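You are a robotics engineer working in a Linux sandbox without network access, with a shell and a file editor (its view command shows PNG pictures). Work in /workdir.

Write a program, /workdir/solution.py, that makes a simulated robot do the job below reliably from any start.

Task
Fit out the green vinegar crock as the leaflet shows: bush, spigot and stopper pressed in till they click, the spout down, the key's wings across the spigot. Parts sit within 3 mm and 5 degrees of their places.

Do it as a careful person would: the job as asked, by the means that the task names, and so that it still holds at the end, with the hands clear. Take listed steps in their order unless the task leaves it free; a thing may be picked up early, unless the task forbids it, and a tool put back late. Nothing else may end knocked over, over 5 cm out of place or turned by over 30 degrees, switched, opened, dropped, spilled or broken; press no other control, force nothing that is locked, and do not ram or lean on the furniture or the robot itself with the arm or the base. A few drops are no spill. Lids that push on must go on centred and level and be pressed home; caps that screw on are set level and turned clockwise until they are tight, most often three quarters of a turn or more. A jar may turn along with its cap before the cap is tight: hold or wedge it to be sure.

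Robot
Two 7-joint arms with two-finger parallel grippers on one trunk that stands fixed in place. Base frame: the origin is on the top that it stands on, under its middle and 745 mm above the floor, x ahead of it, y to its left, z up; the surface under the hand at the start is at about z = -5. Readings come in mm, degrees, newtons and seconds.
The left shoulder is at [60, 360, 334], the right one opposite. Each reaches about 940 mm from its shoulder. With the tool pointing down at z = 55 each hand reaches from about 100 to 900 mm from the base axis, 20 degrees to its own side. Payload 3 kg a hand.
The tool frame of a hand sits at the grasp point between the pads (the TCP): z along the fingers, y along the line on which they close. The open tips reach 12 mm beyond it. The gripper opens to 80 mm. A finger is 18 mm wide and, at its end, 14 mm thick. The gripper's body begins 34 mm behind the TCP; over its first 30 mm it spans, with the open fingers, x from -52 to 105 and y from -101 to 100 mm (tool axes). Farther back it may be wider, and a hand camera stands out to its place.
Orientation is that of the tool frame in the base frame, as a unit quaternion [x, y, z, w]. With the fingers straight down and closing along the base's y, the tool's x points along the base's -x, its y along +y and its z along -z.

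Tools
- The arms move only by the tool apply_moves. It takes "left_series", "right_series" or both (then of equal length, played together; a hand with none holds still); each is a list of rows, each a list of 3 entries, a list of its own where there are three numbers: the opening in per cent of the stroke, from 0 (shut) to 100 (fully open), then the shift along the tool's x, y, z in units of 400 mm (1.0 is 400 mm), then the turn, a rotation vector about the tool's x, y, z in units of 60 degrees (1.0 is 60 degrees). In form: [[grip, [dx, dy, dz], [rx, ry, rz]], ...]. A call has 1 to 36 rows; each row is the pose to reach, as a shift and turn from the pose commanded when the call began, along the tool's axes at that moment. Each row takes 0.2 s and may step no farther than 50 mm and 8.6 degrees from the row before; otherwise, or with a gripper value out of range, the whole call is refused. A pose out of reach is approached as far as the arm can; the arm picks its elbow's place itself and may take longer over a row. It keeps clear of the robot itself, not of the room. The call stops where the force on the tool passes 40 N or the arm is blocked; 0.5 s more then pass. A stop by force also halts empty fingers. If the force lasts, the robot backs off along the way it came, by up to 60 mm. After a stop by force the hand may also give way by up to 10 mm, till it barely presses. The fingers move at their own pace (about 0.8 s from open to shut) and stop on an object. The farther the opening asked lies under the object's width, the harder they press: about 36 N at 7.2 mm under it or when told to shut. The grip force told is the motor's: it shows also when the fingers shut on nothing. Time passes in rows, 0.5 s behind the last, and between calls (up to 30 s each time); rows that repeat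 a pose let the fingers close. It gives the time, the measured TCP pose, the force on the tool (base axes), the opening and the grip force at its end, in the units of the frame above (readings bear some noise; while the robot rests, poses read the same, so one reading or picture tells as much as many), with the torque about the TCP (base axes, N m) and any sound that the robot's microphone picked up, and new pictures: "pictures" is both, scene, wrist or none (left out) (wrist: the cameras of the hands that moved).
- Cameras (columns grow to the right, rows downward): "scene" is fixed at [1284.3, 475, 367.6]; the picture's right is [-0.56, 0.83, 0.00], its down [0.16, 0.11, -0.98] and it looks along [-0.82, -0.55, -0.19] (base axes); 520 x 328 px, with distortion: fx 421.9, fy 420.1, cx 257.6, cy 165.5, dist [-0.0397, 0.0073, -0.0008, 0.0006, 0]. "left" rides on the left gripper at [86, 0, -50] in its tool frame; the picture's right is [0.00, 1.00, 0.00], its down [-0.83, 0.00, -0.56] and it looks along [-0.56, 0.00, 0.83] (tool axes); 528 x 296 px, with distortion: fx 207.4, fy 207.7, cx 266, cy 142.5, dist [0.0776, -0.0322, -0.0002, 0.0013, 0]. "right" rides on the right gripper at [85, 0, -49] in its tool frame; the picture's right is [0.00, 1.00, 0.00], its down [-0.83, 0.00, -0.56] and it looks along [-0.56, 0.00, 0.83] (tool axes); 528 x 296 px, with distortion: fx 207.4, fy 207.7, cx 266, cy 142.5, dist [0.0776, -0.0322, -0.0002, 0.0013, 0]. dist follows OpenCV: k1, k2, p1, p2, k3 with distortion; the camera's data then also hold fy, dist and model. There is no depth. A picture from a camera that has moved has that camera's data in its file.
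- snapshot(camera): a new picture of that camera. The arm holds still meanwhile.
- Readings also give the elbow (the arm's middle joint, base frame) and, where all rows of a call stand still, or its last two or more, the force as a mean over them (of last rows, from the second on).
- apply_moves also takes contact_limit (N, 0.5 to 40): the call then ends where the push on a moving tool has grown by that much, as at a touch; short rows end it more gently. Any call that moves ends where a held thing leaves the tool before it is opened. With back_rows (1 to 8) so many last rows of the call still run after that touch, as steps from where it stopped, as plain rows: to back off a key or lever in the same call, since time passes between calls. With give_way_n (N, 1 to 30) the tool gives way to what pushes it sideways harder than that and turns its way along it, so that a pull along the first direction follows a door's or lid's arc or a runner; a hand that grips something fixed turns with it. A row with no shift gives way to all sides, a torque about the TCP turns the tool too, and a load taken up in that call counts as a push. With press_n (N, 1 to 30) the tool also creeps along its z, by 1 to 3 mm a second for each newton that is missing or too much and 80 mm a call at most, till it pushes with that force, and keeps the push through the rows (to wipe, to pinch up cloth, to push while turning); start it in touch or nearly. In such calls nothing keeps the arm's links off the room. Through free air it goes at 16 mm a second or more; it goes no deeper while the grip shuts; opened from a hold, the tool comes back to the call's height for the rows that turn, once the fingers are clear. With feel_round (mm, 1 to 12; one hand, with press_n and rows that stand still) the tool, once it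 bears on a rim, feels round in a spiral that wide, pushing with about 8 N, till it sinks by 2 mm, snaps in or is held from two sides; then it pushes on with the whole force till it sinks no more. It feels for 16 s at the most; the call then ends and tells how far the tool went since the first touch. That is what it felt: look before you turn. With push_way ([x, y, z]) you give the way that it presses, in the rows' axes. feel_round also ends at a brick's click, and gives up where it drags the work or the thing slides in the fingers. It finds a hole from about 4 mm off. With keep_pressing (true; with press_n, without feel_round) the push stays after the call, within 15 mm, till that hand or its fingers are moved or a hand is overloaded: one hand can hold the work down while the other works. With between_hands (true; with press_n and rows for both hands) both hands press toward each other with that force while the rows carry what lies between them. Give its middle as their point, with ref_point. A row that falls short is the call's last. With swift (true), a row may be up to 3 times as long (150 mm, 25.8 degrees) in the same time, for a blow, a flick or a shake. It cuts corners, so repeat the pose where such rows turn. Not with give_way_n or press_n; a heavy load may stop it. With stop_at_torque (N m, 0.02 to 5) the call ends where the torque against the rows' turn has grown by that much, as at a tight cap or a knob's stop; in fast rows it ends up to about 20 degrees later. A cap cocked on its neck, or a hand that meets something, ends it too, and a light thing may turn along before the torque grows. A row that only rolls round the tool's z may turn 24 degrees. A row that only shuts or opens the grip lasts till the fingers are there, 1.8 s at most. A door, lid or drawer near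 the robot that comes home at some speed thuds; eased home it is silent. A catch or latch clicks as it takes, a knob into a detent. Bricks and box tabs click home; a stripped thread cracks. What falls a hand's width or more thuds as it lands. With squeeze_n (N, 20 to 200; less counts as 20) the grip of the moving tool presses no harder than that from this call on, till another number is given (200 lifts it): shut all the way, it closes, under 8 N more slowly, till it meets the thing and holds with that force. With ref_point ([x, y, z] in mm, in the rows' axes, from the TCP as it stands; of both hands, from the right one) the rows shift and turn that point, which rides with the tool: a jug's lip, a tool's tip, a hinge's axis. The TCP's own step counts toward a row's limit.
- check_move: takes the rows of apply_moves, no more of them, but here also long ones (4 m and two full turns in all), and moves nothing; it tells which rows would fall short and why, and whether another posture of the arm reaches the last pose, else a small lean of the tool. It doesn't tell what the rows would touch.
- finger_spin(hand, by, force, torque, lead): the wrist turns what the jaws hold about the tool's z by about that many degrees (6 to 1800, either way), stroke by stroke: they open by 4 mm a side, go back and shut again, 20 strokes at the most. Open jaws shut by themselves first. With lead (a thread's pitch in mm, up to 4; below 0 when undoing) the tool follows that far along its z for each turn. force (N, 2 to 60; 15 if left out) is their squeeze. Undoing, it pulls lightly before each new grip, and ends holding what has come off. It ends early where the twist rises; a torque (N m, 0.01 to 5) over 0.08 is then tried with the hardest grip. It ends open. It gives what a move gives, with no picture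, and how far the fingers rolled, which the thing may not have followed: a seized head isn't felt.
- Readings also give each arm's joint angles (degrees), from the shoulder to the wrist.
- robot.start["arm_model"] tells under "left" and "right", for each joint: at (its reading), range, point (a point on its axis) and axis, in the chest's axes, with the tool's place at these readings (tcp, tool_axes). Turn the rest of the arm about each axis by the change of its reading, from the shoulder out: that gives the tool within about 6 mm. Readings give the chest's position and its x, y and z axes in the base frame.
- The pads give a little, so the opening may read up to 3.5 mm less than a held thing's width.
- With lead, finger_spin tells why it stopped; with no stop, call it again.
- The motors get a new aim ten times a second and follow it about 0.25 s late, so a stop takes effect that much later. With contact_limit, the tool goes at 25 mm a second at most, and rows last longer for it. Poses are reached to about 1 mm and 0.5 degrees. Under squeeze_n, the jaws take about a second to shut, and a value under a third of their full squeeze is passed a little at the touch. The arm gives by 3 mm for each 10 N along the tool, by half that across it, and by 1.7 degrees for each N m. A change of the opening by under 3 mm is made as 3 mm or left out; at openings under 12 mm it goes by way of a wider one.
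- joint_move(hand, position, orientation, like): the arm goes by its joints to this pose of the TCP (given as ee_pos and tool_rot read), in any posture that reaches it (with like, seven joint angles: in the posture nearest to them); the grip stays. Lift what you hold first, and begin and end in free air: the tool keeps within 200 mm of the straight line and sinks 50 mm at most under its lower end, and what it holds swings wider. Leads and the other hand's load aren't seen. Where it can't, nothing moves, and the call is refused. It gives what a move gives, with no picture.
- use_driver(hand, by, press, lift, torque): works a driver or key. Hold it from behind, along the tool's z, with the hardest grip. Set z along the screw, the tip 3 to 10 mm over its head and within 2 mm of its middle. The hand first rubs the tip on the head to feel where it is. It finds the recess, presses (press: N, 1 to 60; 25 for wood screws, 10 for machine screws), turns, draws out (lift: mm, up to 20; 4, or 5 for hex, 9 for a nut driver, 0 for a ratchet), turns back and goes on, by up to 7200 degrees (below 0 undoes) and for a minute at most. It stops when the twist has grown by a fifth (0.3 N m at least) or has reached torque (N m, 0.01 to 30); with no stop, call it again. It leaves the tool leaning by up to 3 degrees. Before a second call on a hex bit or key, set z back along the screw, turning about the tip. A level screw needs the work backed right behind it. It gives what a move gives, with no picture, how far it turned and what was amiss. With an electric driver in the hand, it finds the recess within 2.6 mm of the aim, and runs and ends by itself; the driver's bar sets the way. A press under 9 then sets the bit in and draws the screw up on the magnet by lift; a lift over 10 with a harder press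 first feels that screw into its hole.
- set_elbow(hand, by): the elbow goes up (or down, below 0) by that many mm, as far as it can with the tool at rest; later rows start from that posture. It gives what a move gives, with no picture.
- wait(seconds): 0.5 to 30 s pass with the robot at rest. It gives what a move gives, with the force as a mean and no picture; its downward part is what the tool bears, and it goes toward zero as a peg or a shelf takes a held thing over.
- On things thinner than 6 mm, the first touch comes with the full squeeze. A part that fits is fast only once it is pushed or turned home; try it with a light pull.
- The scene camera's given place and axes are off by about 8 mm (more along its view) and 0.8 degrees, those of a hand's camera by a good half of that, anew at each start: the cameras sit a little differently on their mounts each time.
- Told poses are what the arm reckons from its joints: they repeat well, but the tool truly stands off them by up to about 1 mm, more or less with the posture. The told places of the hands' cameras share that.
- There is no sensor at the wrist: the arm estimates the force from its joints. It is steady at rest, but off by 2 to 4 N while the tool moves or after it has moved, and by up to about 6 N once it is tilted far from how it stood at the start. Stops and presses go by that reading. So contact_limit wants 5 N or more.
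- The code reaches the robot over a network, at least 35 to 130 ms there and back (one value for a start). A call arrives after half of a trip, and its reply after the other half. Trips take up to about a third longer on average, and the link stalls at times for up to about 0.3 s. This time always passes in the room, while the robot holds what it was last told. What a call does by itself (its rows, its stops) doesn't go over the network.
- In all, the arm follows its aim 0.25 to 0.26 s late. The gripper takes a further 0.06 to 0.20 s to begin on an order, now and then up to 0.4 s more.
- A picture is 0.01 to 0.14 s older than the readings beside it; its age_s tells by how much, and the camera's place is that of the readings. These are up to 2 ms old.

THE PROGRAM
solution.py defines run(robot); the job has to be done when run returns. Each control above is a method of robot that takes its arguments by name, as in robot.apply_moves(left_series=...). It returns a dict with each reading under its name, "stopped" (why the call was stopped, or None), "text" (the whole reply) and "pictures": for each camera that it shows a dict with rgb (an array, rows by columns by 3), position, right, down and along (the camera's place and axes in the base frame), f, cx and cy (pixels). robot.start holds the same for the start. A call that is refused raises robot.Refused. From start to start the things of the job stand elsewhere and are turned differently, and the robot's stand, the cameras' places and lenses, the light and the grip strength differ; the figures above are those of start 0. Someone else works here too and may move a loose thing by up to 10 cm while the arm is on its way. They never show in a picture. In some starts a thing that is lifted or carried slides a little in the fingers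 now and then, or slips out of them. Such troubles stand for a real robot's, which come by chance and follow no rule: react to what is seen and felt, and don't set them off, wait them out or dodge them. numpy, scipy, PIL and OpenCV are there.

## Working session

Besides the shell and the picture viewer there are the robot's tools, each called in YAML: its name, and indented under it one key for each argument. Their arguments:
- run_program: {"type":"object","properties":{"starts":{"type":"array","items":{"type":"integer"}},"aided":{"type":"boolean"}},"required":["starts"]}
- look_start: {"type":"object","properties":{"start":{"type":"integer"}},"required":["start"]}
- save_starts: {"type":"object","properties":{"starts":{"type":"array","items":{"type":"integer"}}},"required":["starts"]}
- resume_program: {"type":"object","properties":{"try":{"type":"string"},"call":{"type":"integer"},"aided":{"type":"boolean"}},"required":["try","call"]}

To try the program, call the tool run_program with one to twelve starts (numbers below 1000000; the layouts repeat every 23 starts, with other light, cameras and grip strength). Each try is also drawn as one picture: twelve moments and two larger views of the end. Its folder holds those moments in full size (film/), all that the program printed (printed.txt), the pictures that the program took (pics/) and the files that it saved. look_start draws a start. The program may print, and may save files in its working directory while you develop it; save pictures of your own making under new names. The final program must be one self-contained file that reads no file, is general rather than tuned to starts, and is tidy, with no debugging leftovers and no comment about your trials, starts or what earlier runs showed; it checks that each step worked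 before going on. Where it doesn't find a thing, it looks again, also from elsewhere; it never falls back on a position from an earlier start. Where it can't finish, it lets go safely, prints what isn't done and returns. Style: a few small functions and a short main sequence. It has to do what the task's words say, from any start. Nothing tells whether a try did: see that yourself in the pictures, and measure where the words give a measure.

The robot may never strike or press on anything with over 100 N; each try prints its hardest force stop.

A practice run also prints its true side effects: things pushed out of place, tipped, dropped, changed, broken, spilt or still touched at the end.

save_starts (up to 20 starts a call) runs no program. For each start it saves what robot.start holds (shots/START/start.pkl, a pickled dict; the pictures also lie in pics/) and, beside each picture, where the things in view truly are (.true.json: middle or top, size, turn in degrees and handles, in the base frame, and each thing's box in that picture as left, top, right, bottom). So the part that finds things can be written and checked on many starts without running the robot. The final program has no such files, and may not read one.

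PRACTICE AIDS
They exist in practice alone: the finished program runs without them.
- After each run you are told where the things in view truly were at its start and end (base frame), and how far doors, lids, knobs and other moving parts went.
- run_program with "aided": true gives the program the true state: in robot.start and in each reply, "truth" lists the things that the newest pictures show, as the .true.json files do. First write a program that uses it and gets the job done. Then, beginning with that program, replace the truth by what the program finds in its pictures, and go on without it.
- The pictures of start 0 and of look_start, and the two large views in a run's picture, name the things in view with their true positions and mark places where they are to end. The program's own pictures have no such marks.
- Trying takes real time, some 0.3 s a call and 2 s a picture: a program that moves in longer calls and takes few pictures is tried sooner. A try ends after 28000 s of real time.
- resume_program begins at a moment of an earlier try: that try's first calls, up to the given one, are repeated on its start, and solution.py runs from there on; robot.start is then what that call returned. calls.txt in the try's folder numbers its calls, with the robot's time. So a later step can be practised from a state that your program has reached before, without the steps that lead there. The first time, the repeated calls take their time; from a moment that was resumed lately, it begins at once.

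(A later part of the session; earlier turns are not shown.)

```bash
cd /workdir && cat mk.sh && wc -l src/*.py && cat src/e_arm.py
```

```text
#!/bin/bash
cd /workdir; cat src/a_geom.py src/b_models.py src/c_view.py src/d_find.py src/e_arm.py src/f_task.py src/y_truth.py "$@" src/z_dbg.py > solution.py; python3 -m py_compile solution.py
  127 src/a_geom.py
  100 src/b_models.py
  148 src/c_view.py
  132 src/d_find.py
  301 src/e_arm.py
  449 src/f_task.py
   17 src/y_truth.py
   40 src/z_dbg.py
 1314 total
# ---------------------------------------------------------------- moving

TRUNK = np.array([(-10, 0, z, 50 if z < 100 else 35) for z in range(0, 900, 30)], float)
BENDS = list(itertools.product([0], (0, -12), [0], (0, 14), [0], (0, -18, 18), (0, -45, 45)))


class Trouble(Exception):
    """A step did not go as it should."""


class Lost(Trouble):
    """The crock has to be looked for."""


def hand_spheres(tool, opening):
    fingers = [(0, side * (opening / 2 + y), z, r) for side in (1, -1) for y, z, r in ((7, 1, 9), (14, -20, 13))]
    spheres = np.r_[HAND, fingers]
    return np.c_[apply(tool, spheres[:, :3]), spheres[:, 3]]


def apart(spheres, others):
    return (norm(spheres[:, None, :3] - others[:, :3], axis=2) - spheres[:, 3:] - others[:, 3]).min()


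class Room:
    """The free space round the things as they are now known, and before the leaflet that leans behind the board."""

    def __init__(self, *ignored):
        clouds = [apply(t.at, t.cloud) for t in (BOARD, CROCK, *PARTS) if t.at is not None and t not in ignored]
        if BOARD.at is not None:
            clouds.append(apply(BOARD.at, [(-180 - 0.56 * z, y, z) for y in range(-20, 601, 20)
                                           for z in range(10, 271, 20)]))
        self.tree = cKDTree(np.concatenate([TRUNK[:, :3], *clouds]))

    def clearance(self, spheres):
        local = apply(inv(BOARD.at), spheres[:, :3])
        height = local[:, 2] + np.clip((abs(local[:, :2]) - (170, 450)).max(1), 0, 12)
        nearest = np.minimum(self.tree.query(spheres[:, :3])[0], height)
        return min((nearest - spheres[:, 3]).min(), apart(spheres, TRUNK))

    def has_place(self, part, at, view):
        """Whether the part could be there: not under the crock, not in anything else, and mostly in view."""
        cloud = apply(at, part.cloud[::11])
        on_cradle = cloud[:, 2].min() > BOARD.at[2, 3] + 3
        if gap(at, CROCK.at) < 75 or not (on_cradle or self.tree.query(cloud.mean(0))[0] > 10):
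            return False
        return (sample(view.clear, view.project(cloud)[None]) & ~hidden(cloud, view.eye, view.bodies(part))).mean() > 0.7


class Arm:
    clicks = 0      # how many catches hold, going by the sounds heard

    def __init__(self, robot, side):
        self.robot, self.side, self.reply = robot, side, robot.start
        self.mount, self.grip, self.missed = None, self.read("gripper_width"), []
        self.tare()
        self.other = self.load = self.hold = None       # the other arm, the held part and its pose in the tool's frame
        self.origin = self.seen = self.span = None      # where the part was taken, and its look and width in the hand then
        model = robot.start["arm_model"][side]
        chest = frame(np.transpose(robot.start["chest axes"]), robot.start["chest position"])
        self.zero, self.limits = np.array(model["at"]), np.transpose(model["range"]) + [[6], [-6]]
        self.pivots, self.axes = apply(chest, model["point"]), unit(np.array(model["axis"]) @ chest[:3, :3].T)
        self.tip = chest @ frame(np.transpose(model["tool_axes"]), model["tcp"])
        self.shoulder = self.pivots[0]
        self.home = pose(self.shoulder[0] + 380, self.shoulder[1] * 1.6, 430, 180, 0, 180)
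        self.parked = np.r_[hand_spheres(self.home, 80), self.links(self.solve(self.home))]

    def read(self, name):
        return np.array(self.reply[f"{self.side}_{name}"], float)

    def tare(self):
        self.rest_force = self.read("wrist_force")

    def call(self, control, **arguments):
        reply = getattr(self.robot, control)(**arguments)
        sounds = "".join(line for line in reply["text"].splitlines() if line.startswith("heard"))
        Arm.clicks += sounds.count("snap") - sounds.count("pop")
        return reply

    @property
    def tool(self):
        return frame(Rotation.from_quat(self.read("tool_rot")).as_matrix(), self.read("ee_pos"))

    def forward(self, joints):
        """The tool's pose and the joints' pivots and axes at these joint angles."""
        link, pivots, axes = np.eye(4), [], []
        turns = Rotation.from_rotvec(self.axes * (joints - self.zero)[:, None], degrees=True).as_matrix()
        for pivot, axis, turn in zip(self.pivots, self.axes, turns):
            pivots.append(apply(link, pivot))
            axes.append(link[:3, :3] @ axis)
            link = link @ frame(turn, pivot - turn @ pivot)
        return link @ self.tip, np.array(pivots), np.array(axes)

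    def solve(self, goal, joints=None):
        """Joint angles with the elbow up that reach the goal, near the given ones if any; else None."""
        if joints is None:
            joints = self.zero.copy()
            swing = heading(goal[:3, 3] - self.shoulder) - heading(self.tip[:3, 3] - self.shoulder)
            joints[0] += swing * self.axes[0, 2]
            joints[:3] += np.array([-1, 0, 1]) * (joints[0] - np.clip(joints[0], -55, 55))     # the elbow shuns the trunk
            joints[6] += (heading(goal[:3, 1]) - heading(self.tip[:3, 1]) - swing) * self.axes[6, 2]
            joints[6] -= 360 * round((joints[6] - self.limits[:, 6].mean()) / 360)
        for _ in range(40):
            tool, pivots, axes = self.forward(joints)
            error = np.r_[goal[:3, 3] - tool[:3, 3], 4 * tool[:3, :3] @ turn_between(tool, goal)]
            if norm(error) < 0.5:
                return joints if joints[3] > 36 else None
            rates = np.r_[np.radians(np.cross(axes, tool[:3, 3] - pivots)).T, 4 * axes.T] * [1, 1, 0.3, 1, 1, 1, 1]
            step = rates.T @ np.linalg.solve(rates @ rates.T + 0.05 * np.eye(6), error) * [1, 1, 0.3, 1, 1, 1, 1]
            joints = np.clip(joints + step / max(1, abs(step).max() / 15), *self.limits)
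        return None

    def links(self, joints):
        """Spheres (x, y, z, radius) that cover the arm, from its foot to its wrist."""
        _, pivots, axes = self.forward(joints)
        centres = np.r_[np.linspace(pivots[1] - [0, 0, 300], pivots[1], 4), np.linspace(pivots[1], pivots[3], 4)[1:3],
                        [pivots[k] + side * axes[k] for k in (1, 3, 5) for side in (60, -60)],
                        np.linspace(pivots[3], pivots[4], 6)[1:]]
        return np.c_[centres, [100, 85] + [62] * (len(centres) - 2)]

    def spheres(self):
        return np.r_[hand_spheres(self.tool, 80), self.links(self.read("joint angles"))]

    def strain(self, joints):
        """How awkward a posture is: joints near their ends, the elbow swung out, the elbow or wrist nearly straight."""
        room = np.minimum(joints - self.limits[0], self.limits[1] - joints)
        return np.clip(20 - room, 0, None).sum() + abs(joints[2]) / 3 + max(0, 75 - joints[3]) + max(0, 20 - joints[5])

    def wariness(self, goal):
        """The cost of a pose for being like those that the hand has failed to get to."""
        cost = sum(max(0, 150 - 6 * norm(turn_between(at, goal))) for at in self.missed if gap(at, goal) < 120)
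        return cost if cost < 250 else np.inf

    def series(self, start, goals):
        return {f"{self.side}_series": [
            [float(np.clip(self.grip / 0.8, 0, 100)), ((inv(start) @ goal)[:3, 3] / 400).round(6).tolist(),
             (turn_between(start, goal) / 60).round(6).tolist()] for goal in goals]}

    def can_follow(self, way):
        return "fall short" not in self.call("check_move", **self.series(self.tool, way))["text"]

    def move(self, *goals, grip=None, step=45, rest=0, **options):
        """Go through the poses in straight lines; tells why it stopped early, if it did."""
        self.grip = self.grip if grip is None else grip
        path = [self.tool]
        for a, b in zip((self.tool, *goals), goals):
            count = int(max(gap(a, b) / step, norm(turn_between(a, b)) / 7.5)) + 1
            path += [blend(a, b, (i + 1) / count) for i in range(count)]
        path += [path[-1]] * rest
        for i in range(0, len(path) - 1, 36):
            self.reply = self.call("apply_moves", **self.series(path[i], path[i + 1:i + 37]), **options)
            if self.load and self.read("gripper_width") < 0.6 * self.span:
                name, self.load = self.load.name, None
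                raise Trouble(f"the {name} slipped out of the fingers")
            if self.reply["stopped"] or "out of reach" in self.reply["text"]:
                return self.reply["stopped"] or f"the {self.side} hand fell short"
        return None

    def reach(self, *goals, within=1.5, **options):
        """Move through free air and make sure that the hand got there."""
        stopped = self.move(*goals, **options)
        for _ in range(3):
            if not stopped and within < gap(self.tool, goals[-1]) < 25:
                stopped = self.move(goals[-1], rest=1)
        if self.reply["stopped"] or gap(self.tool, goals[-1]) > 4:
            self.missed.append(goals[-1])
            raise Trouble(stopped or f"the {self.side} hand fell short")

    def shot(self):
        return self.call("snapshot", camera=self.side)["pictures"][self.side], self.tool, self.read("gripper_width")

    def look(self):
        return View(*self.shot(), self.mount, self.load, self.hold)

    def calibrate(self):
        """Find the camera's mount from pictures of the fingers at several openings."""
        shots = []
        for grip in (16, 48, 80):
            self.move(grip=grip, rest=3)
            shots.append(self.shot())
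        self.mount = find_mount(shots)


def tightness(clearance):
    return 400 / (clearance + 6) if clearance > 0 else np.inf


def crowding(room, hand):
    return tightness(room.clearance(hand[:len(HAND)])) + tightness(2 * room.clearance(hand[len(HAND):]) + 4)


def cheapest(choices, *costs):
    """Yields (sum of the costs, choice), cheapest first. The later costs are only worked out as they are needed."""
    queue = [(0, i, choice, costs) for i, choice in enumerate(choices)]
    while queue and queue[0][0] < np.inf:
        total, i, choice, untried = heapq.heappop(queue)
        if untried:
            heapq.heappush(queue, (total + untried[0](*choice), i, choice, untried[1:]))
        else:
            yield total, choice


def easiest(arms, goals, room, opening=80, avoid=None, lifts=(0, 75)):
    """Yields (cost, (arm, index)) for the tool poses that an arm can take and hover over, the easiest first."""
    rough = [crowding(room, hand_spheres(goal, opening)) + angle(goal[:3, 2], [0, 0, -1]) / 2
             if goal[2, 2] < -0.2 else np.inf for goal in goals]

    def posture(arm, i):
        costs = []
        for goal in (pose(z=lift) @ goals[i] for lift in lifts):
            if (joints := arm.solve(goal)) is None:
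                return np.inf
            links = arm.links(joints)
            others = np.r_[links[:3], arm.other.parked if avoid is None else avoid]
            costs.append(arm.strain(joints) + tightness(room.clearance(links[8:]))
                         + tightness((apart(np.r_[links[8:], hand_spheres(goal, opening)], others) - 20) / 4))
        return max(costs)

    return cheapest(itertools.product(arms, range(len(goals))),
                    lambda arm, i: rough[i] + abs(goals[i][1, 3] - arm.shoulder[1]) / 30,
                    lambda arm, i: arm.wariness(goals[i]), posture)


def raised(arm, at, joints, height):
    """A pose over this one at that height, set upright and drawn in as far as the arm needs, with its joints."""
    out = (at[:3, 3] - arm.shoulder)[:2]
    height = max(height, at[2, 3])
    easy = pose(*arm.shoulder[:2] + unit(out) * np.clip(norm(out), 350, 680), height, 180, 0, heading(at[:3, 1]) + 90)
    for share in np.linspace(0, 1, 6):
        high = blend(frame(at[:3, :3], [*at[:2, 3], height]), easy, share)
        if (solved := arm.solve(high, joints)) is not None:
            return high, solved
    return at, joints


def travel(arm, goal, **options):
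    """Go up as far as needed to pass everything, then across, with the joints bent aside if need be, then down."""
    room, other, now, last = Room(), arm.other.spheres(), arm.read("joint angles"), arm.solve(goal)
    load = np.empty((0, 3)) if arm.load is None else apply(arm.hold, arm.load.cloud[::20])
    ends = {height: (raised(arm, arm.tool, now, height), raised(arm, goal, last, height))
            for height in range(130, 431, 50) if last is not None}
    ways, blocked = {}, []

    def risk(height, bend):
        (up, first), (down, second) = ends[height]
        span, tools, clearances = abs(second - first).max(), [], []
        shares = np.linspace(0, 1, min(int(span / 7) + 2, 35))[:, None]
        for joints in first + shares * (second - first) + np.sin(np.pi * shares) * bend * min(1, span / 60):
            joints = np.clip(joints, *arm.limits)
            tools.append(arm.forward(joints)[0])
            body = np.r_[hand_spheres(tools[-1], 80), arm.links(joints)[8:], np.insert(apply(tools[-1], load), 3, 0, 1)]
            clearances.append(min(room.clearance(body), apart(body, other) - 12, 30))
            if clearances[-1] <= 0 and len(tools) > 1:
                return np.inf
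        ways[height, bend] = [up, *tools[1:-1], down, goal]
        return ((3 - np.divide(clearances, 10)) ** 4).sum()

    for cost, choice in cheapest(itertools.product(ends, BENDS), lambda height, bend: height / 100 + norm(bend) / 20, risk):
        if blocked.count(choice[0]) < 4 and arm.can_follow(ways[choice]):
            note("travel", arm.side, len(ways), len(blocked), cost, choice)
            return arm.reach(*ways[choice], **options)
        blocked.append(choice[0])
    arm.missed.append(goal)
    raise Trouble(f"the {arm.side} arm finds no free way")


def park(arm):
    """Put the arm out of the other one's way, elbow up."""
    home = arm.home
    if gap(arm.tool, home) > 20:
        travel(arm, home)
    joints = arm.solve(home)
    if abs(joints - arm.read("joint angles")).max() > 15:
        arm.reply = arm.call("joint_move", hand=arm.side, position=home[:3, 3].tolist(), like=joints.tolist(),
                             orientation=Rotation.from_matrix(home[:3, :3]).as_quat().tolist())


def look_at(arms, point, distance, yaws=ROUND, slants=(0, 10)):
    """Point a camera at the point, from so many degrees off the vertical over it; gives its arm."""
    goals = [pose(*point, pitch=slant, yaw=yaw) @ pose(z=distance, pitch=-34) @ DOWN @ pose(-86, 0, 50)
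             for yaw in yaws for slant in slants]
    for _, (arm, i) in easiest(arms, goals, Room(), lifts=[0]):
        park(arm.other)
        travel(arm, goals[i], rest=1)
        return arm
    raise Trouble("no camera can get there")


def side_views(arm):
    """Two pictures from either side of where the hand is, as far apart as there is room for."""
    room, middle, views = Room(), arm.tool, []
    for side in (1, -1):
        for at in (middle @ pose(y=side * y) for y in (30, 15, 0)):
            hand = hand_spheres(at, arm.read("gripper_width"))
            if room.clearance(hand) > 10 and apart(hand, arm.other.spheres()) > 20:
                break
        arm.move(at, step=25, rest=1)
        views.append(arm.look())
    arm.reach(middle, step=25, within=3)
    return views
```

```bash
cd /workdir && cat src/f_task.py
```

```text
# ---------------------------------------------------------------- looking round

def loose_parts():
    return [part for part in PARTS if not part.started and not part.fitted]


def survey(arms, attempt):
    """Find the board, the crock and the loose parts, first from high up and then from closer by."""
    views = []
    for arm in arms:
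        x, y = 420 + 50 * np.sin(2 * attempt), arm.shoulder[1] * (0.55 + 0.2 * (attempt % 2))
        arm.reach(pose(x, y, 460, yaw=180) @ pose(pitch=-28) @ DOWN, rest=1)
        arm.calibrate()
        views.append(arm.look())
    BOARD.at = find_board(views)
    CROCK.at = find_crock(views)
    views = [look_at(arms, apply(BOARD.at, [0, 280, 0]), 360).look()]
    front = heading(CROCK.at[:3, 0]) + np.array([-30, 0, 30])
    close = side_views(look_at(arms, apply(CROCK.at, [30, 0, 180]), 200, yaws=front, slants=(30, 40)))
    CROCK.at, agree = measure(CROCK, around(CROCK.at, 5) + around(slide(CROCK, CROCK.at, close[0], 12)[1], 5), close)
    check(CROCK, "close", agree)
    if agree < 0.38:
        raise Lost("the crock is not seen clearly")
    BOARD.at[2, 3] = CROCK.at[2, 3]
    views += [close[0], look_at(arms, apply(BOARD.at, [0, -280, 0]), 360).look()]
    for part in PARTS:
        part.at = CROCK.at @ part.sticks if part.started else None
    for part in sorted(loose_parts(), key=lambda part: -np.ptp(part.cloud, axis=0).prod()):
        sure, at = find_part(part, views, BOARD.at[:3, 3], (180, 450))
        part.at = at if sure > 1.1 else None
        check(part, "survey")


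def search(part, arms):
    """Look for the part from one place after another, beginning where it was last."""
    spots = apply(BOARD.at, [(x, side * y, 0) for x, y in ((-70, 160), (110, 130), (-70, 370), (110, 370)) for side in (1, -1)])
    if part.spot is not None:
        spots = sorted([part.spot, *spots], key=lambda spot: norm(spot - part.spot))
    part.sticks, part.strayed, best = None, True, (0.95, None)
    for spot in spots:
        views = side_views(look_at(arms, spot, 260, slants=(0, 10, 25)))
        if (at := find_part(part, views[:1], spot, (135, 135))[1]) is not None:
            at, agree = measure(part, around(at, 3), views)
            best = max(best, (agree + min(slide(part, at, view, 0)[0] for view in views), at), key=lambda b: b[0])
            note("stereo", agree, best[0])
        if best[0] > 1.2:
            break
    if best[1] is None:
        raise Lost(f"the {part.name} is not in sight")
    part.at = best[1]
    check(part, "search")


# ---------------------------------------------------------------- planning

@dataclass
class Grasp:
    arm: Arm
    at: np.ndarray      # the tool's pose in the part's frame
    slack: float        # by how much the part's width there may differ from that at its handle


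def seats(part):
    return [CROCK.at @ part.seat @ pose(yaw=turn) for turn in part.turns]


def nearest_seat(part):
    return min(seats(part), key=lambda seat: norm(turn_between(seat, part.at)))


def plan_seating(part, arm, grasp, room):
    """The cost, the part's turn in its seat and, where the crock could slide or tip, the other hand's pose on the rim."""
    goals, best = [seat @ grasp for seat in ([part.at] if part.started else seats(part))], (np.inf, None, None)
    rims = [pose(yaw=side) @ pose(54.5, 0, 202, yaw=flip) @ pose(pitch=lean) @ DOWN
            for side in (ROUND[3:10] if part is KEY else ROUND) for flip in (90, 270) for lean in range(-30, 31, 15)]
    for cost, (_, turn) in itertools.islice(easiest([arm], goals, room, part.width + 14), 3):
        if part not in (BUSH, SPIGOT, KEY):
            return cost, turn, None
        if part is KEY and not part.started:
            best = min(best, (cost + 110, turn, None), key=lambda b: b[0])
        poses = [pose(z=z) @ goals[turn] @ pose(y=y) for y, z in ((0, 0), (-30, 35), (30, 35))]
        busy = np.concatenate([np.r_[hand_spheres(at, 80), arm.links(joints)]
                               for at in poses if (joints := arm.solve(at)) is not None])
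        for more, (_, i) in itertools.islice(easiest([arm.other], [CROCK.at @ rim for rim in rims], room, 40, busy), 1):
            best = min(best, (cost + more, turn, rims[i]), key=lambda b: b[0])
    return best


def off_ground(part, tool):
    """This pose of the tool in the part's frame, lifted if the fingertips would else meet what the part lies on."""
    tips = tool[2, 3] + 12 * tool[2, 2] - 9 * abs(tool[2, 0])
    return inv(part.at) @ pose(z=max(0, part.at[2, 3] - grounded(part, part.at)[2, 3] + 0.5 - tips)) @ tool


def grasp_on(part, turn, lean):
    """The tool's pose on the part's handle. A leaning finger reaches lower, so it is set higher over a flange."""
    handle = part.handle + (min(abs(lean), 30) / 10 if part in (KEY, LID, STOPPER) else 0)
    return off_ground(part, part.at @ pose(z=handle, pitch=lean, yaw=turn) @ DOWN @ pose(z=-2.5))


def plan_grasp(part, arms, room):
    """The grasp that best suits both where the part lies and where it goes; None if there is none."""
    choices = list(itertools.product(part.turns, range(-min(part.lean, 100), 66, 5)))
    grasps = [grasp_on(part, *choice) for choice in choices]
    seating, best = {}, (np.inf, None)
    for cost, (arm, i) in easiest(arms, [part.at @ grasp for grasp in grasps], room, part.width + 24):
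        if cost > best[0] - min((c for c in seating.values() if c < np.inf), default=0) + 40:
            break
        kind = arm, choices[i] if part.started else choices[i][1]
        if kind not in seating:
            seating[kind] = plan_seating(part, arm, grasps[i], room)[0]
        best = min(best, (cost + seating[kind], Grasp(arm, grasps[i], 4)), key=lambda b: b[0])
    note("cost", best[0])
    return best[1]


def stance(part, grasp):
    """The most nearly upright pose in which a hand with this grasp can set the part on the plane z = 0."""
    turned = [pose(pitch=tilt) @ DOWN @ inv(grasp) for tilt in range(-76, 77, 2)]
    for at in (grounded(part, at) for at in sorted(turned, key=lambda at: -at[2, 2])):
        lowest = hand_spheres(at @ grasp, part.width) @ [0, 0, 1, -1]
        if lowest.min() > 3:
            break
    return at


def plan_shift(part, arms, room):
    """The grasp with which the part is best stood up elsewhere; any pinch that moves it, if its handle is out of reach."""
    turns = ROUND[::3] if part is SPIGOT else part.turns
    proper = [grasp_on(part, turn, lean) for turn in turns for lean in range(-part.lean, part.lean + 1, 4)]
    pinches = [off_ground(part, pose(*apply(part.at, part.middle + (0, 0, z)), pitch=tilt, yaw=yaw) @ DOWN)
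               for z in ((-25, 0, 25) if part is SPIGOT else [0]) for tilt in (-30, 0, 20) for yaw in ROUND]
    for grasps, slack in ((proper, 4), (pinches, 25)):
        ways = easiest(arms, [part.at @ grasp for grasp in grasps], room, min(80, part.width + 20 + slack))
        ways = [(cost + 10 * angle(stance(part, grasps[i])[:3, 2], [0, 0, 1]), Grasp(arm, grasps[i], slack))
                for cost, (arm, i) in itertools.islice(ways, 100)]
        if ways:
            return min(ways, key=lambda way: way[0])[1]
    return None


def free_place(arm):
    """Where to stand the held part: with much room round it and, if possible, so that it can be taken for its seat."""
    part, room, standing = arm.load, Room(BOARD), stance(arm.load, inv(arm.hold))
    spots = [apply(BOARD.at, [(x, side * y, 0) for x in range(-120, 121, 30) for y in range(100, 401, 30)
                              if x < 0 or not 130 < y < 400]) for side in (1, -1)]
    spots = [spot for half in spots for spot in sorted(half, key=lambda spot: room.tree.query(spot + (0, 0, 30))[0])[-20:]]
    places, kinds = [pose(*spot, yaw=yaw) @ standing for spot in spots for yaw in ROUND], {}
    for _, (_, i) in easiest([arm], [place @ inv(arm.hold) for place in places], Room()):
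        kinds.setdefault((i < len(places) / 2, i % len(ROUND)), places[i])
    if not kinds:
        raise Trouble(f"there is no room to put the {part.name} down")
    for part.at in [*kinds.values(), next(iter(kinds.values()))]:
        if plan_grasp(part, [arm, arm.other], Room(part)):
            break
    place, part.at = part.at, None
    return place


# ---------------------------------------------------------------- handling

def take(arm, goal, width, slack=4):
    """Come down on the goal and shut the fingers on something that wide."""
    if arm.move(pose(z=25) @ goal, goal, step=3, contact_limit=8):
        if gap(arm.tool, goal) > 4:
            arm.missed.append(goal)
            raise Trouble(f"the {arm.side} hand met something on its way down")
        arm.move(pose(z=1) @ arm.tool, rest=1)
    arm.move(grip=0, rest=5, squeeze_n=60)
    arm.span = arm.read("gripper_width")
    if arm.span < 5 or abs(arm.span - width) > slack:
        raise Trouble(f"the {arm.side} hand did not get a proper grip")
    arm.tare()


def let_go(arm, out=(0, 0, 0)):
    """Open the fingers and draw them off. A pad that has caught on the thing is freed by a second squeeze."""
    arm.load, shut = None, arm.read("gripper_width")
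    wide = min(shut + 16, 80)
    arm.move(grip=wide, rest=4)
    for _ in range(3):
        if arm.read("gripper_width") < wide - 0.5:
            note("CAUGHT")
            arm.move(grip=shut - 7, rest=4)
            arm.move(grip=wide, rest=4)
    away = pose(*np.multiply(out, 12)) @ arm.tool
    arm.move(away, pose(z=50) @ away, step=12)
    arm.move(grip=80, rest=2)


def close_in(part, grasp):
    """Bring the hand over the part and measure it on the way; tells whether it is still where it was thought to be."""
    arm, planned, part.spot = grasp.arm, part.at @ grasp.at, part.at[:3, 3]
    park(arm.other)
    travel(arm, pose(z=75) @ planned, grip=80)
    views = side_views(arm)
    if (at := track(part, views)) is None and part.started:
        track_crock(views, WHOLE)
    part.at = at
    check(part, "hover")
    if part.at is None or gap(planned, part.at @ grasp.at) > 15 or norm(turn_between(planned, part.at @ grasp.at)) > 20:
        return False
    arm.reach(pose(z=35) @ part.at @ grasp.at, grip=part.width + 20 + grasp.slack, step=15, rest=2)
    views.append(arm.look())
    if (at := track(part, views[2:])) is None or gap(part.at, at) > 4:
        return False
    part.at, _ = measure(part, [part.at], views)
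    check(part, "near")
    return True


def pick(part, arms, plan):
    """Take the part, following it if it is moved meanwhile; gives the arm that holds it."""
    for _ in range(4):
        if part.at is None:
            search(part, arms)
        if (grasp := plan(part, arms, Room(part))) is None:
            raise Trouble(f"no hand can take the {part.name} as it lies")
        note("plan", part.name, grasp.arm.side, angle(grasp.at[:3, 2], [0, 0, -1]), plan.__name__, grasp.slack)
        if close_in(part, grasp):
            break
    else:
        part.at = None
        raise Trouble(f"the {part.name} does not stay put")
    arm, goal = grasp.arm, part.at @ off_ground(part, part.at @ grasp.at)
    arm.origin, part.at = part.at, part.at if part.started else None
    take(arm, goal, part.width, grasp.slack)
    arm.load, arm.hold = part, pose(y=-(inv(arm.tool) @ goal)[1, 3]) @ inv(arm.tool) @ arm.origin
    if not part.started:
        arm.seen = arm.hold
        arm.seen = follow_slide(arm, [arm.look()], 3.5)
        arm.reach(pose(z=50) @ arm.tool, step=12)
    return arm


def put_down(arm, place):
    part, goal = arm.load, place @ inv(arm.hold)
    travel(arm, pose(z=35) @ goal)
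    arm.move(pose(z=-3) @ goal, step=2, contact_limit=5)
    let_go(arm)
    part.at, part.spot = place, place[:3, 3]


def make_ready(part, arms):
    """If the part cannot be taken for its seat, set aside the loose part in its way, or else stand it up in the open."""
    for _ in range(3):
        if part.at is None:
            search(part, arms)
        if part.started or plan_grasp(part, arms, Room(part)):
            return
        near = [other for other in loose_parts() if other.at is not None and 0 < gap(other.at, part.at) < 200]
        moved = next((other for other in near if plan_grasp(part, arms, Room(part, other))), part)
        arm = pick(moved, arms, plan_shift)
        put_down(arm, free_place(arm))
        search(moved, arms)


def follow_slide(arm, views, slack):
    """How the held part now looks in the hand. If it has slid by more than the slack, its hold is corrected."""
    slides = [pose(x, 0, z, pitch=pitch) for x in (0, -5, 5) for z in (0, -4, 4, 8) for pitch in (0, -12, 12)]
    fits = in_hand(arm.load, [slid @ arm.seen for slid in slides], views, arm.mount)
    seen, _ = max([(fits[0][0], fits[0][1] + 0.12), *fits], key=lambda fit: fit[1])
    slid = seen @ inv(arm.seen)
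    note("slid", slack, slid[:3, 3], turn_between(pose(), slid), fits[0][1], _)
    if gap(pose(), slid) > slack or norm(turn_between(pose(), slid)) > 1.5 * slack:
        arm.hold, arm.seen = slid @ arm.hold, seen
    return seen


def steady_crock(arm, rim):
    """Pinch the crock's rim."""
    goal = CROCK.at @ rim
    travel(arm, pose(z=45) @ goal, grip=40, rest=1)
    at, agree = measure(CROCK, around(CROCK.at, 4), [arm.look()], LID.mouth, yaw=0)
    check(CROCK, "rim", agree, (at - CROCK.at)[:3, 3], at=at)
    if gap(at, CROCK.at) > 10 or agree < 0.25:
        raise Lost("the crock is not where it was")
    take(arm, blend(goal, at @ rim, 0.5), 11)


def press(arm, way, force, limit, until=lambda: False):
    """Inch along the way, by the limit at most and giving way to the sides, until the push is that force."""
    start = arm.tool
    for _ in range(40):
        felt = arm.read("wrist_force") - arm.rest_force
        missing, sideways = force + felt @ way, felt - (felt @ way) * way
        if abs(missing) < 2.5 or until() or abs((arm.tool - start)[:3, 3] @ way) > limit:
            break
        shift = way * np.clip(missing / 4, -3, 1.4) + sideways / 10 * (norm(sideways) > 4.5)
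        if stopped := arm.move(pose(*shift) @ arm.tool, rest=2):
            raise Trouble(stopped)
    note("press", force, missing, _, sideways)
    return missing < 2.5


def short(arm):
    """How far the held part still stands out of its seat."""
    return (inv(seats(arm.load)[0]) @ arm.tool @ arm.hold)[2, 3]


def enter(arm, seat):
    """Bring the held part into the mouth of its seat, feeling for the hole if it lands on the rim."""
    part, goal, way = arm.load, seat @ inv(arm.hold), -seat[:3, 2]
    before = pose(*-way * (part.depth + 5)) @ goal
    arm.reach(before, step=12, within=0.8)
    check(part, "before", at=arm.tool @ arm.hold, look=arm)
    arm.tare()
    arm.move(pose(*way * 3) @ goal, step=2.5, contact_limit=7)
    note("short", short(arm))
    if short(arm) > part.depth - 7:
        press(arm, way, 10, 6)
    if short(arm) > part.depth - 5:
        arm.move(rest=8, press_n=8, feel_round=4, push_way=(way @ goal[:3, :3]).tolist())
        press(arm, way, 10, 6)
    if short(arm) > part.depth - 5:
        arm.move(pose(*-way * 10) @ arm.tool, before, pose(z=35) @ before, step=8)
        raise Trouble(f"the {part.name} did not find its hole")
    part.at, part.sticks = arm.tool @ arm.hold, inv(CROCK.at) @ arm.tool @ arm.hold


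def clicks_due(part):
    """How many of the catches up to this part's have not been heard to take, or have popped open since."""
    return sum(other.snaps for other in PARTS[:PARTS.index(part) + 1]) - Arm.clicks


def press_home(arm, steadied, again):
    """Push the held part in while the other hand bears on the crock; tells whether it went home."""
    part, way = arm.load, -seats(arm.load)[0][:3, 2]
    force = 33 if part.snaps else 10 if part is KEY and not steadied else 20
    if steadied:
        press(arm.other, DOWN[:3, 2], 22, 8)
    home = press(arm, way, force, short(arm) + 7, lambda: part.snaps and clicks_due(part) < 1)
    silent = max(clicks_due(part), 0) * part.snaps
    press(arm, way, 2, 12)
    note("short", short(arm), Arm.clicks)
    if steadied:
        press(arm.other, DOWN[:3, 2], 0, 3)
    part.at, part.sticks = arm.tool @ arm.hold, inv(CROCK.at) @ arm.tool @ arm.hold
    home = home and short(arm) < 1.5
    if home and again:      # what twice bears the whole force in its seat has clicked unheard
        Arm.clicks += silent
    return home or part.snaps


def count_as(part, fitted):
    """Count the part as a piece of the crock, or else as sitting loosely in its seat."""
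    part.fitted, part.at, part.sticks = (True, None, None) if fitted else (False, seats(part)[0], part.seat)
    CROCK.model[2:] = [Solid(solid.profile, other.seat @ solid.at, solid.slab, solid.stretch)
                       for other in PARTS if other.fitted for solid in other.model]


def looks_seated(part, views):
    """Whether the pictures show the part in its seat and turned the right way."""
    seat = nearest_seat(part)
    at, agree = max((refine(part, start, views, [2, 2, 2, 1, 1, 5], seat) for start in (seat, part.at)),
                    key=lambda fit: fit[1])
    note("seated", (inv(seat) @ at)[:3, 3], turn_between(seat, at), agree)
    check(part, "nominal", at=seat)
    return agree > 0.35 and (part.snaps or ((inv(seat) @ at)[2, 3] < 3 and abs(turn_between(seat, at)[2]) * (part is KEY) < 4))


def insert(arm):
    """Bring the held part to its seat, press it home and let go of it."""
    part, again = arm.load, arm.load.started
    _, turn, rim = plan_seating(part, arm, inv(arm.hold), Room(part))
    if turn is None:
        raise Trouble(f"the hands have no room to fit the {part.name}")
    if not again:
        travel(arm, pose(z=35) @ seats(part)[turn] @ pose(z=part.depth + 10) @ inv(arm.hold))
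    if rim is not None:
        steady_crock(arm.other, rim)
    if not again:
        views, hold = side_views(arm), arm.hold
        follow_slide(arm, views, 2)
        if norm(turn_between(hold, arm.hold)) > 5:
            raise Trouble(f"the {part.name} has turned in the fingers")
        track_crock(views, part.mouth)
        enter(arm, seats(part)[turn])
    elif part is KEY:
        arm.move(frame(nearest_seat(part)[:3, :3], part.at[:3, 3]) @ inv(arm.hold), rest=1)
    home = press_home(arm, rim is not None, again)
    let_go(arm, part.at[:3, 2])
    home = home and looks_seated(part, side_views(arm))
    if rim is not None:
        park(arm)
        let_go(arm.other)
    if home and not (part.snaps and clicks_due(part) > 0):
        count_as(part, fitted=True)


def clear_hands(arms, keep=None):
    """Let go of everything but the part to keep, putting a loose part back first, and move the free hands away."""
    for arm in arms:
        if (arm.load.started if arm.load else arm.tool[2, 3] < 350):
            let_go(arm)
    for arm in sorted(arms, key=lambda arm: (arm.load is not None, -arm.tool[2, 3])):
        if arm.load not in (None, keep):
            put_down(arm, arm.origin)
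        if arm.load is None and BOARD.at is not None:
            park(arm)


# ---------------------------------------------------------------- the job

def fit(part, arms):
    """Fit the part, starting afresh after each trouble unless it keeps coming back; tells whether the part is home."""
    lost, troubles = CROCK.at is None, []
    for attempt in range(10):
        try:
            if attempt:
                clear_hands(arms, keep=part if attempt % 3 and not lost else None)
            if lost:
                survey(arms, attempt)
                lost = False
            if not any(arm.load for arm in arms):
                make_ready(part, arms)
                pick(part, arms, plan_grasp)
            insert(next(arm for arm in arms if arm.load))
        except (Trouble, arms[0].robot.Refused) as trouble:
            print(f"{part.name}: {trouble}")
            note("TROUBLE", trouble)
            lost = lost or isinstance(trouble, Lost)
            troubles.append(str(trouble))
        if part.fitted or any(troubles.count(trouble) > 3 for trouble in troubles):
            break
    return part.fitted


def next_part():
    """The first part that is not home. A spigot that pops loose under the key is pressed in again by its nose."""
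    if SPIGOT.fitted and KEY.fitted and clicks_due(SPIGOT) > 0:
        SPIGOT.handle, SPIGOT.width = 55, 14
        count_as(SPIGOT, fitted=False)
    return next((part for part in PARTS if not part.fitted), None)


def run(robot):
    arms = left, right = Arm(robot, "left"), Arm(robot, "right")
    left.other, right.other = right, left
    while part := next_part():
        note("=====", part.name)
        if not fit(part, arms):
            print("Not fitted:", ", ".join(part.name for part in PARTS if not part.fitted))
            break
    try:
        clear_hands(arms)
    except (Trouble, robot.Refused) as trouble:
        print(f"The hands are not parked: {trouble}")
```

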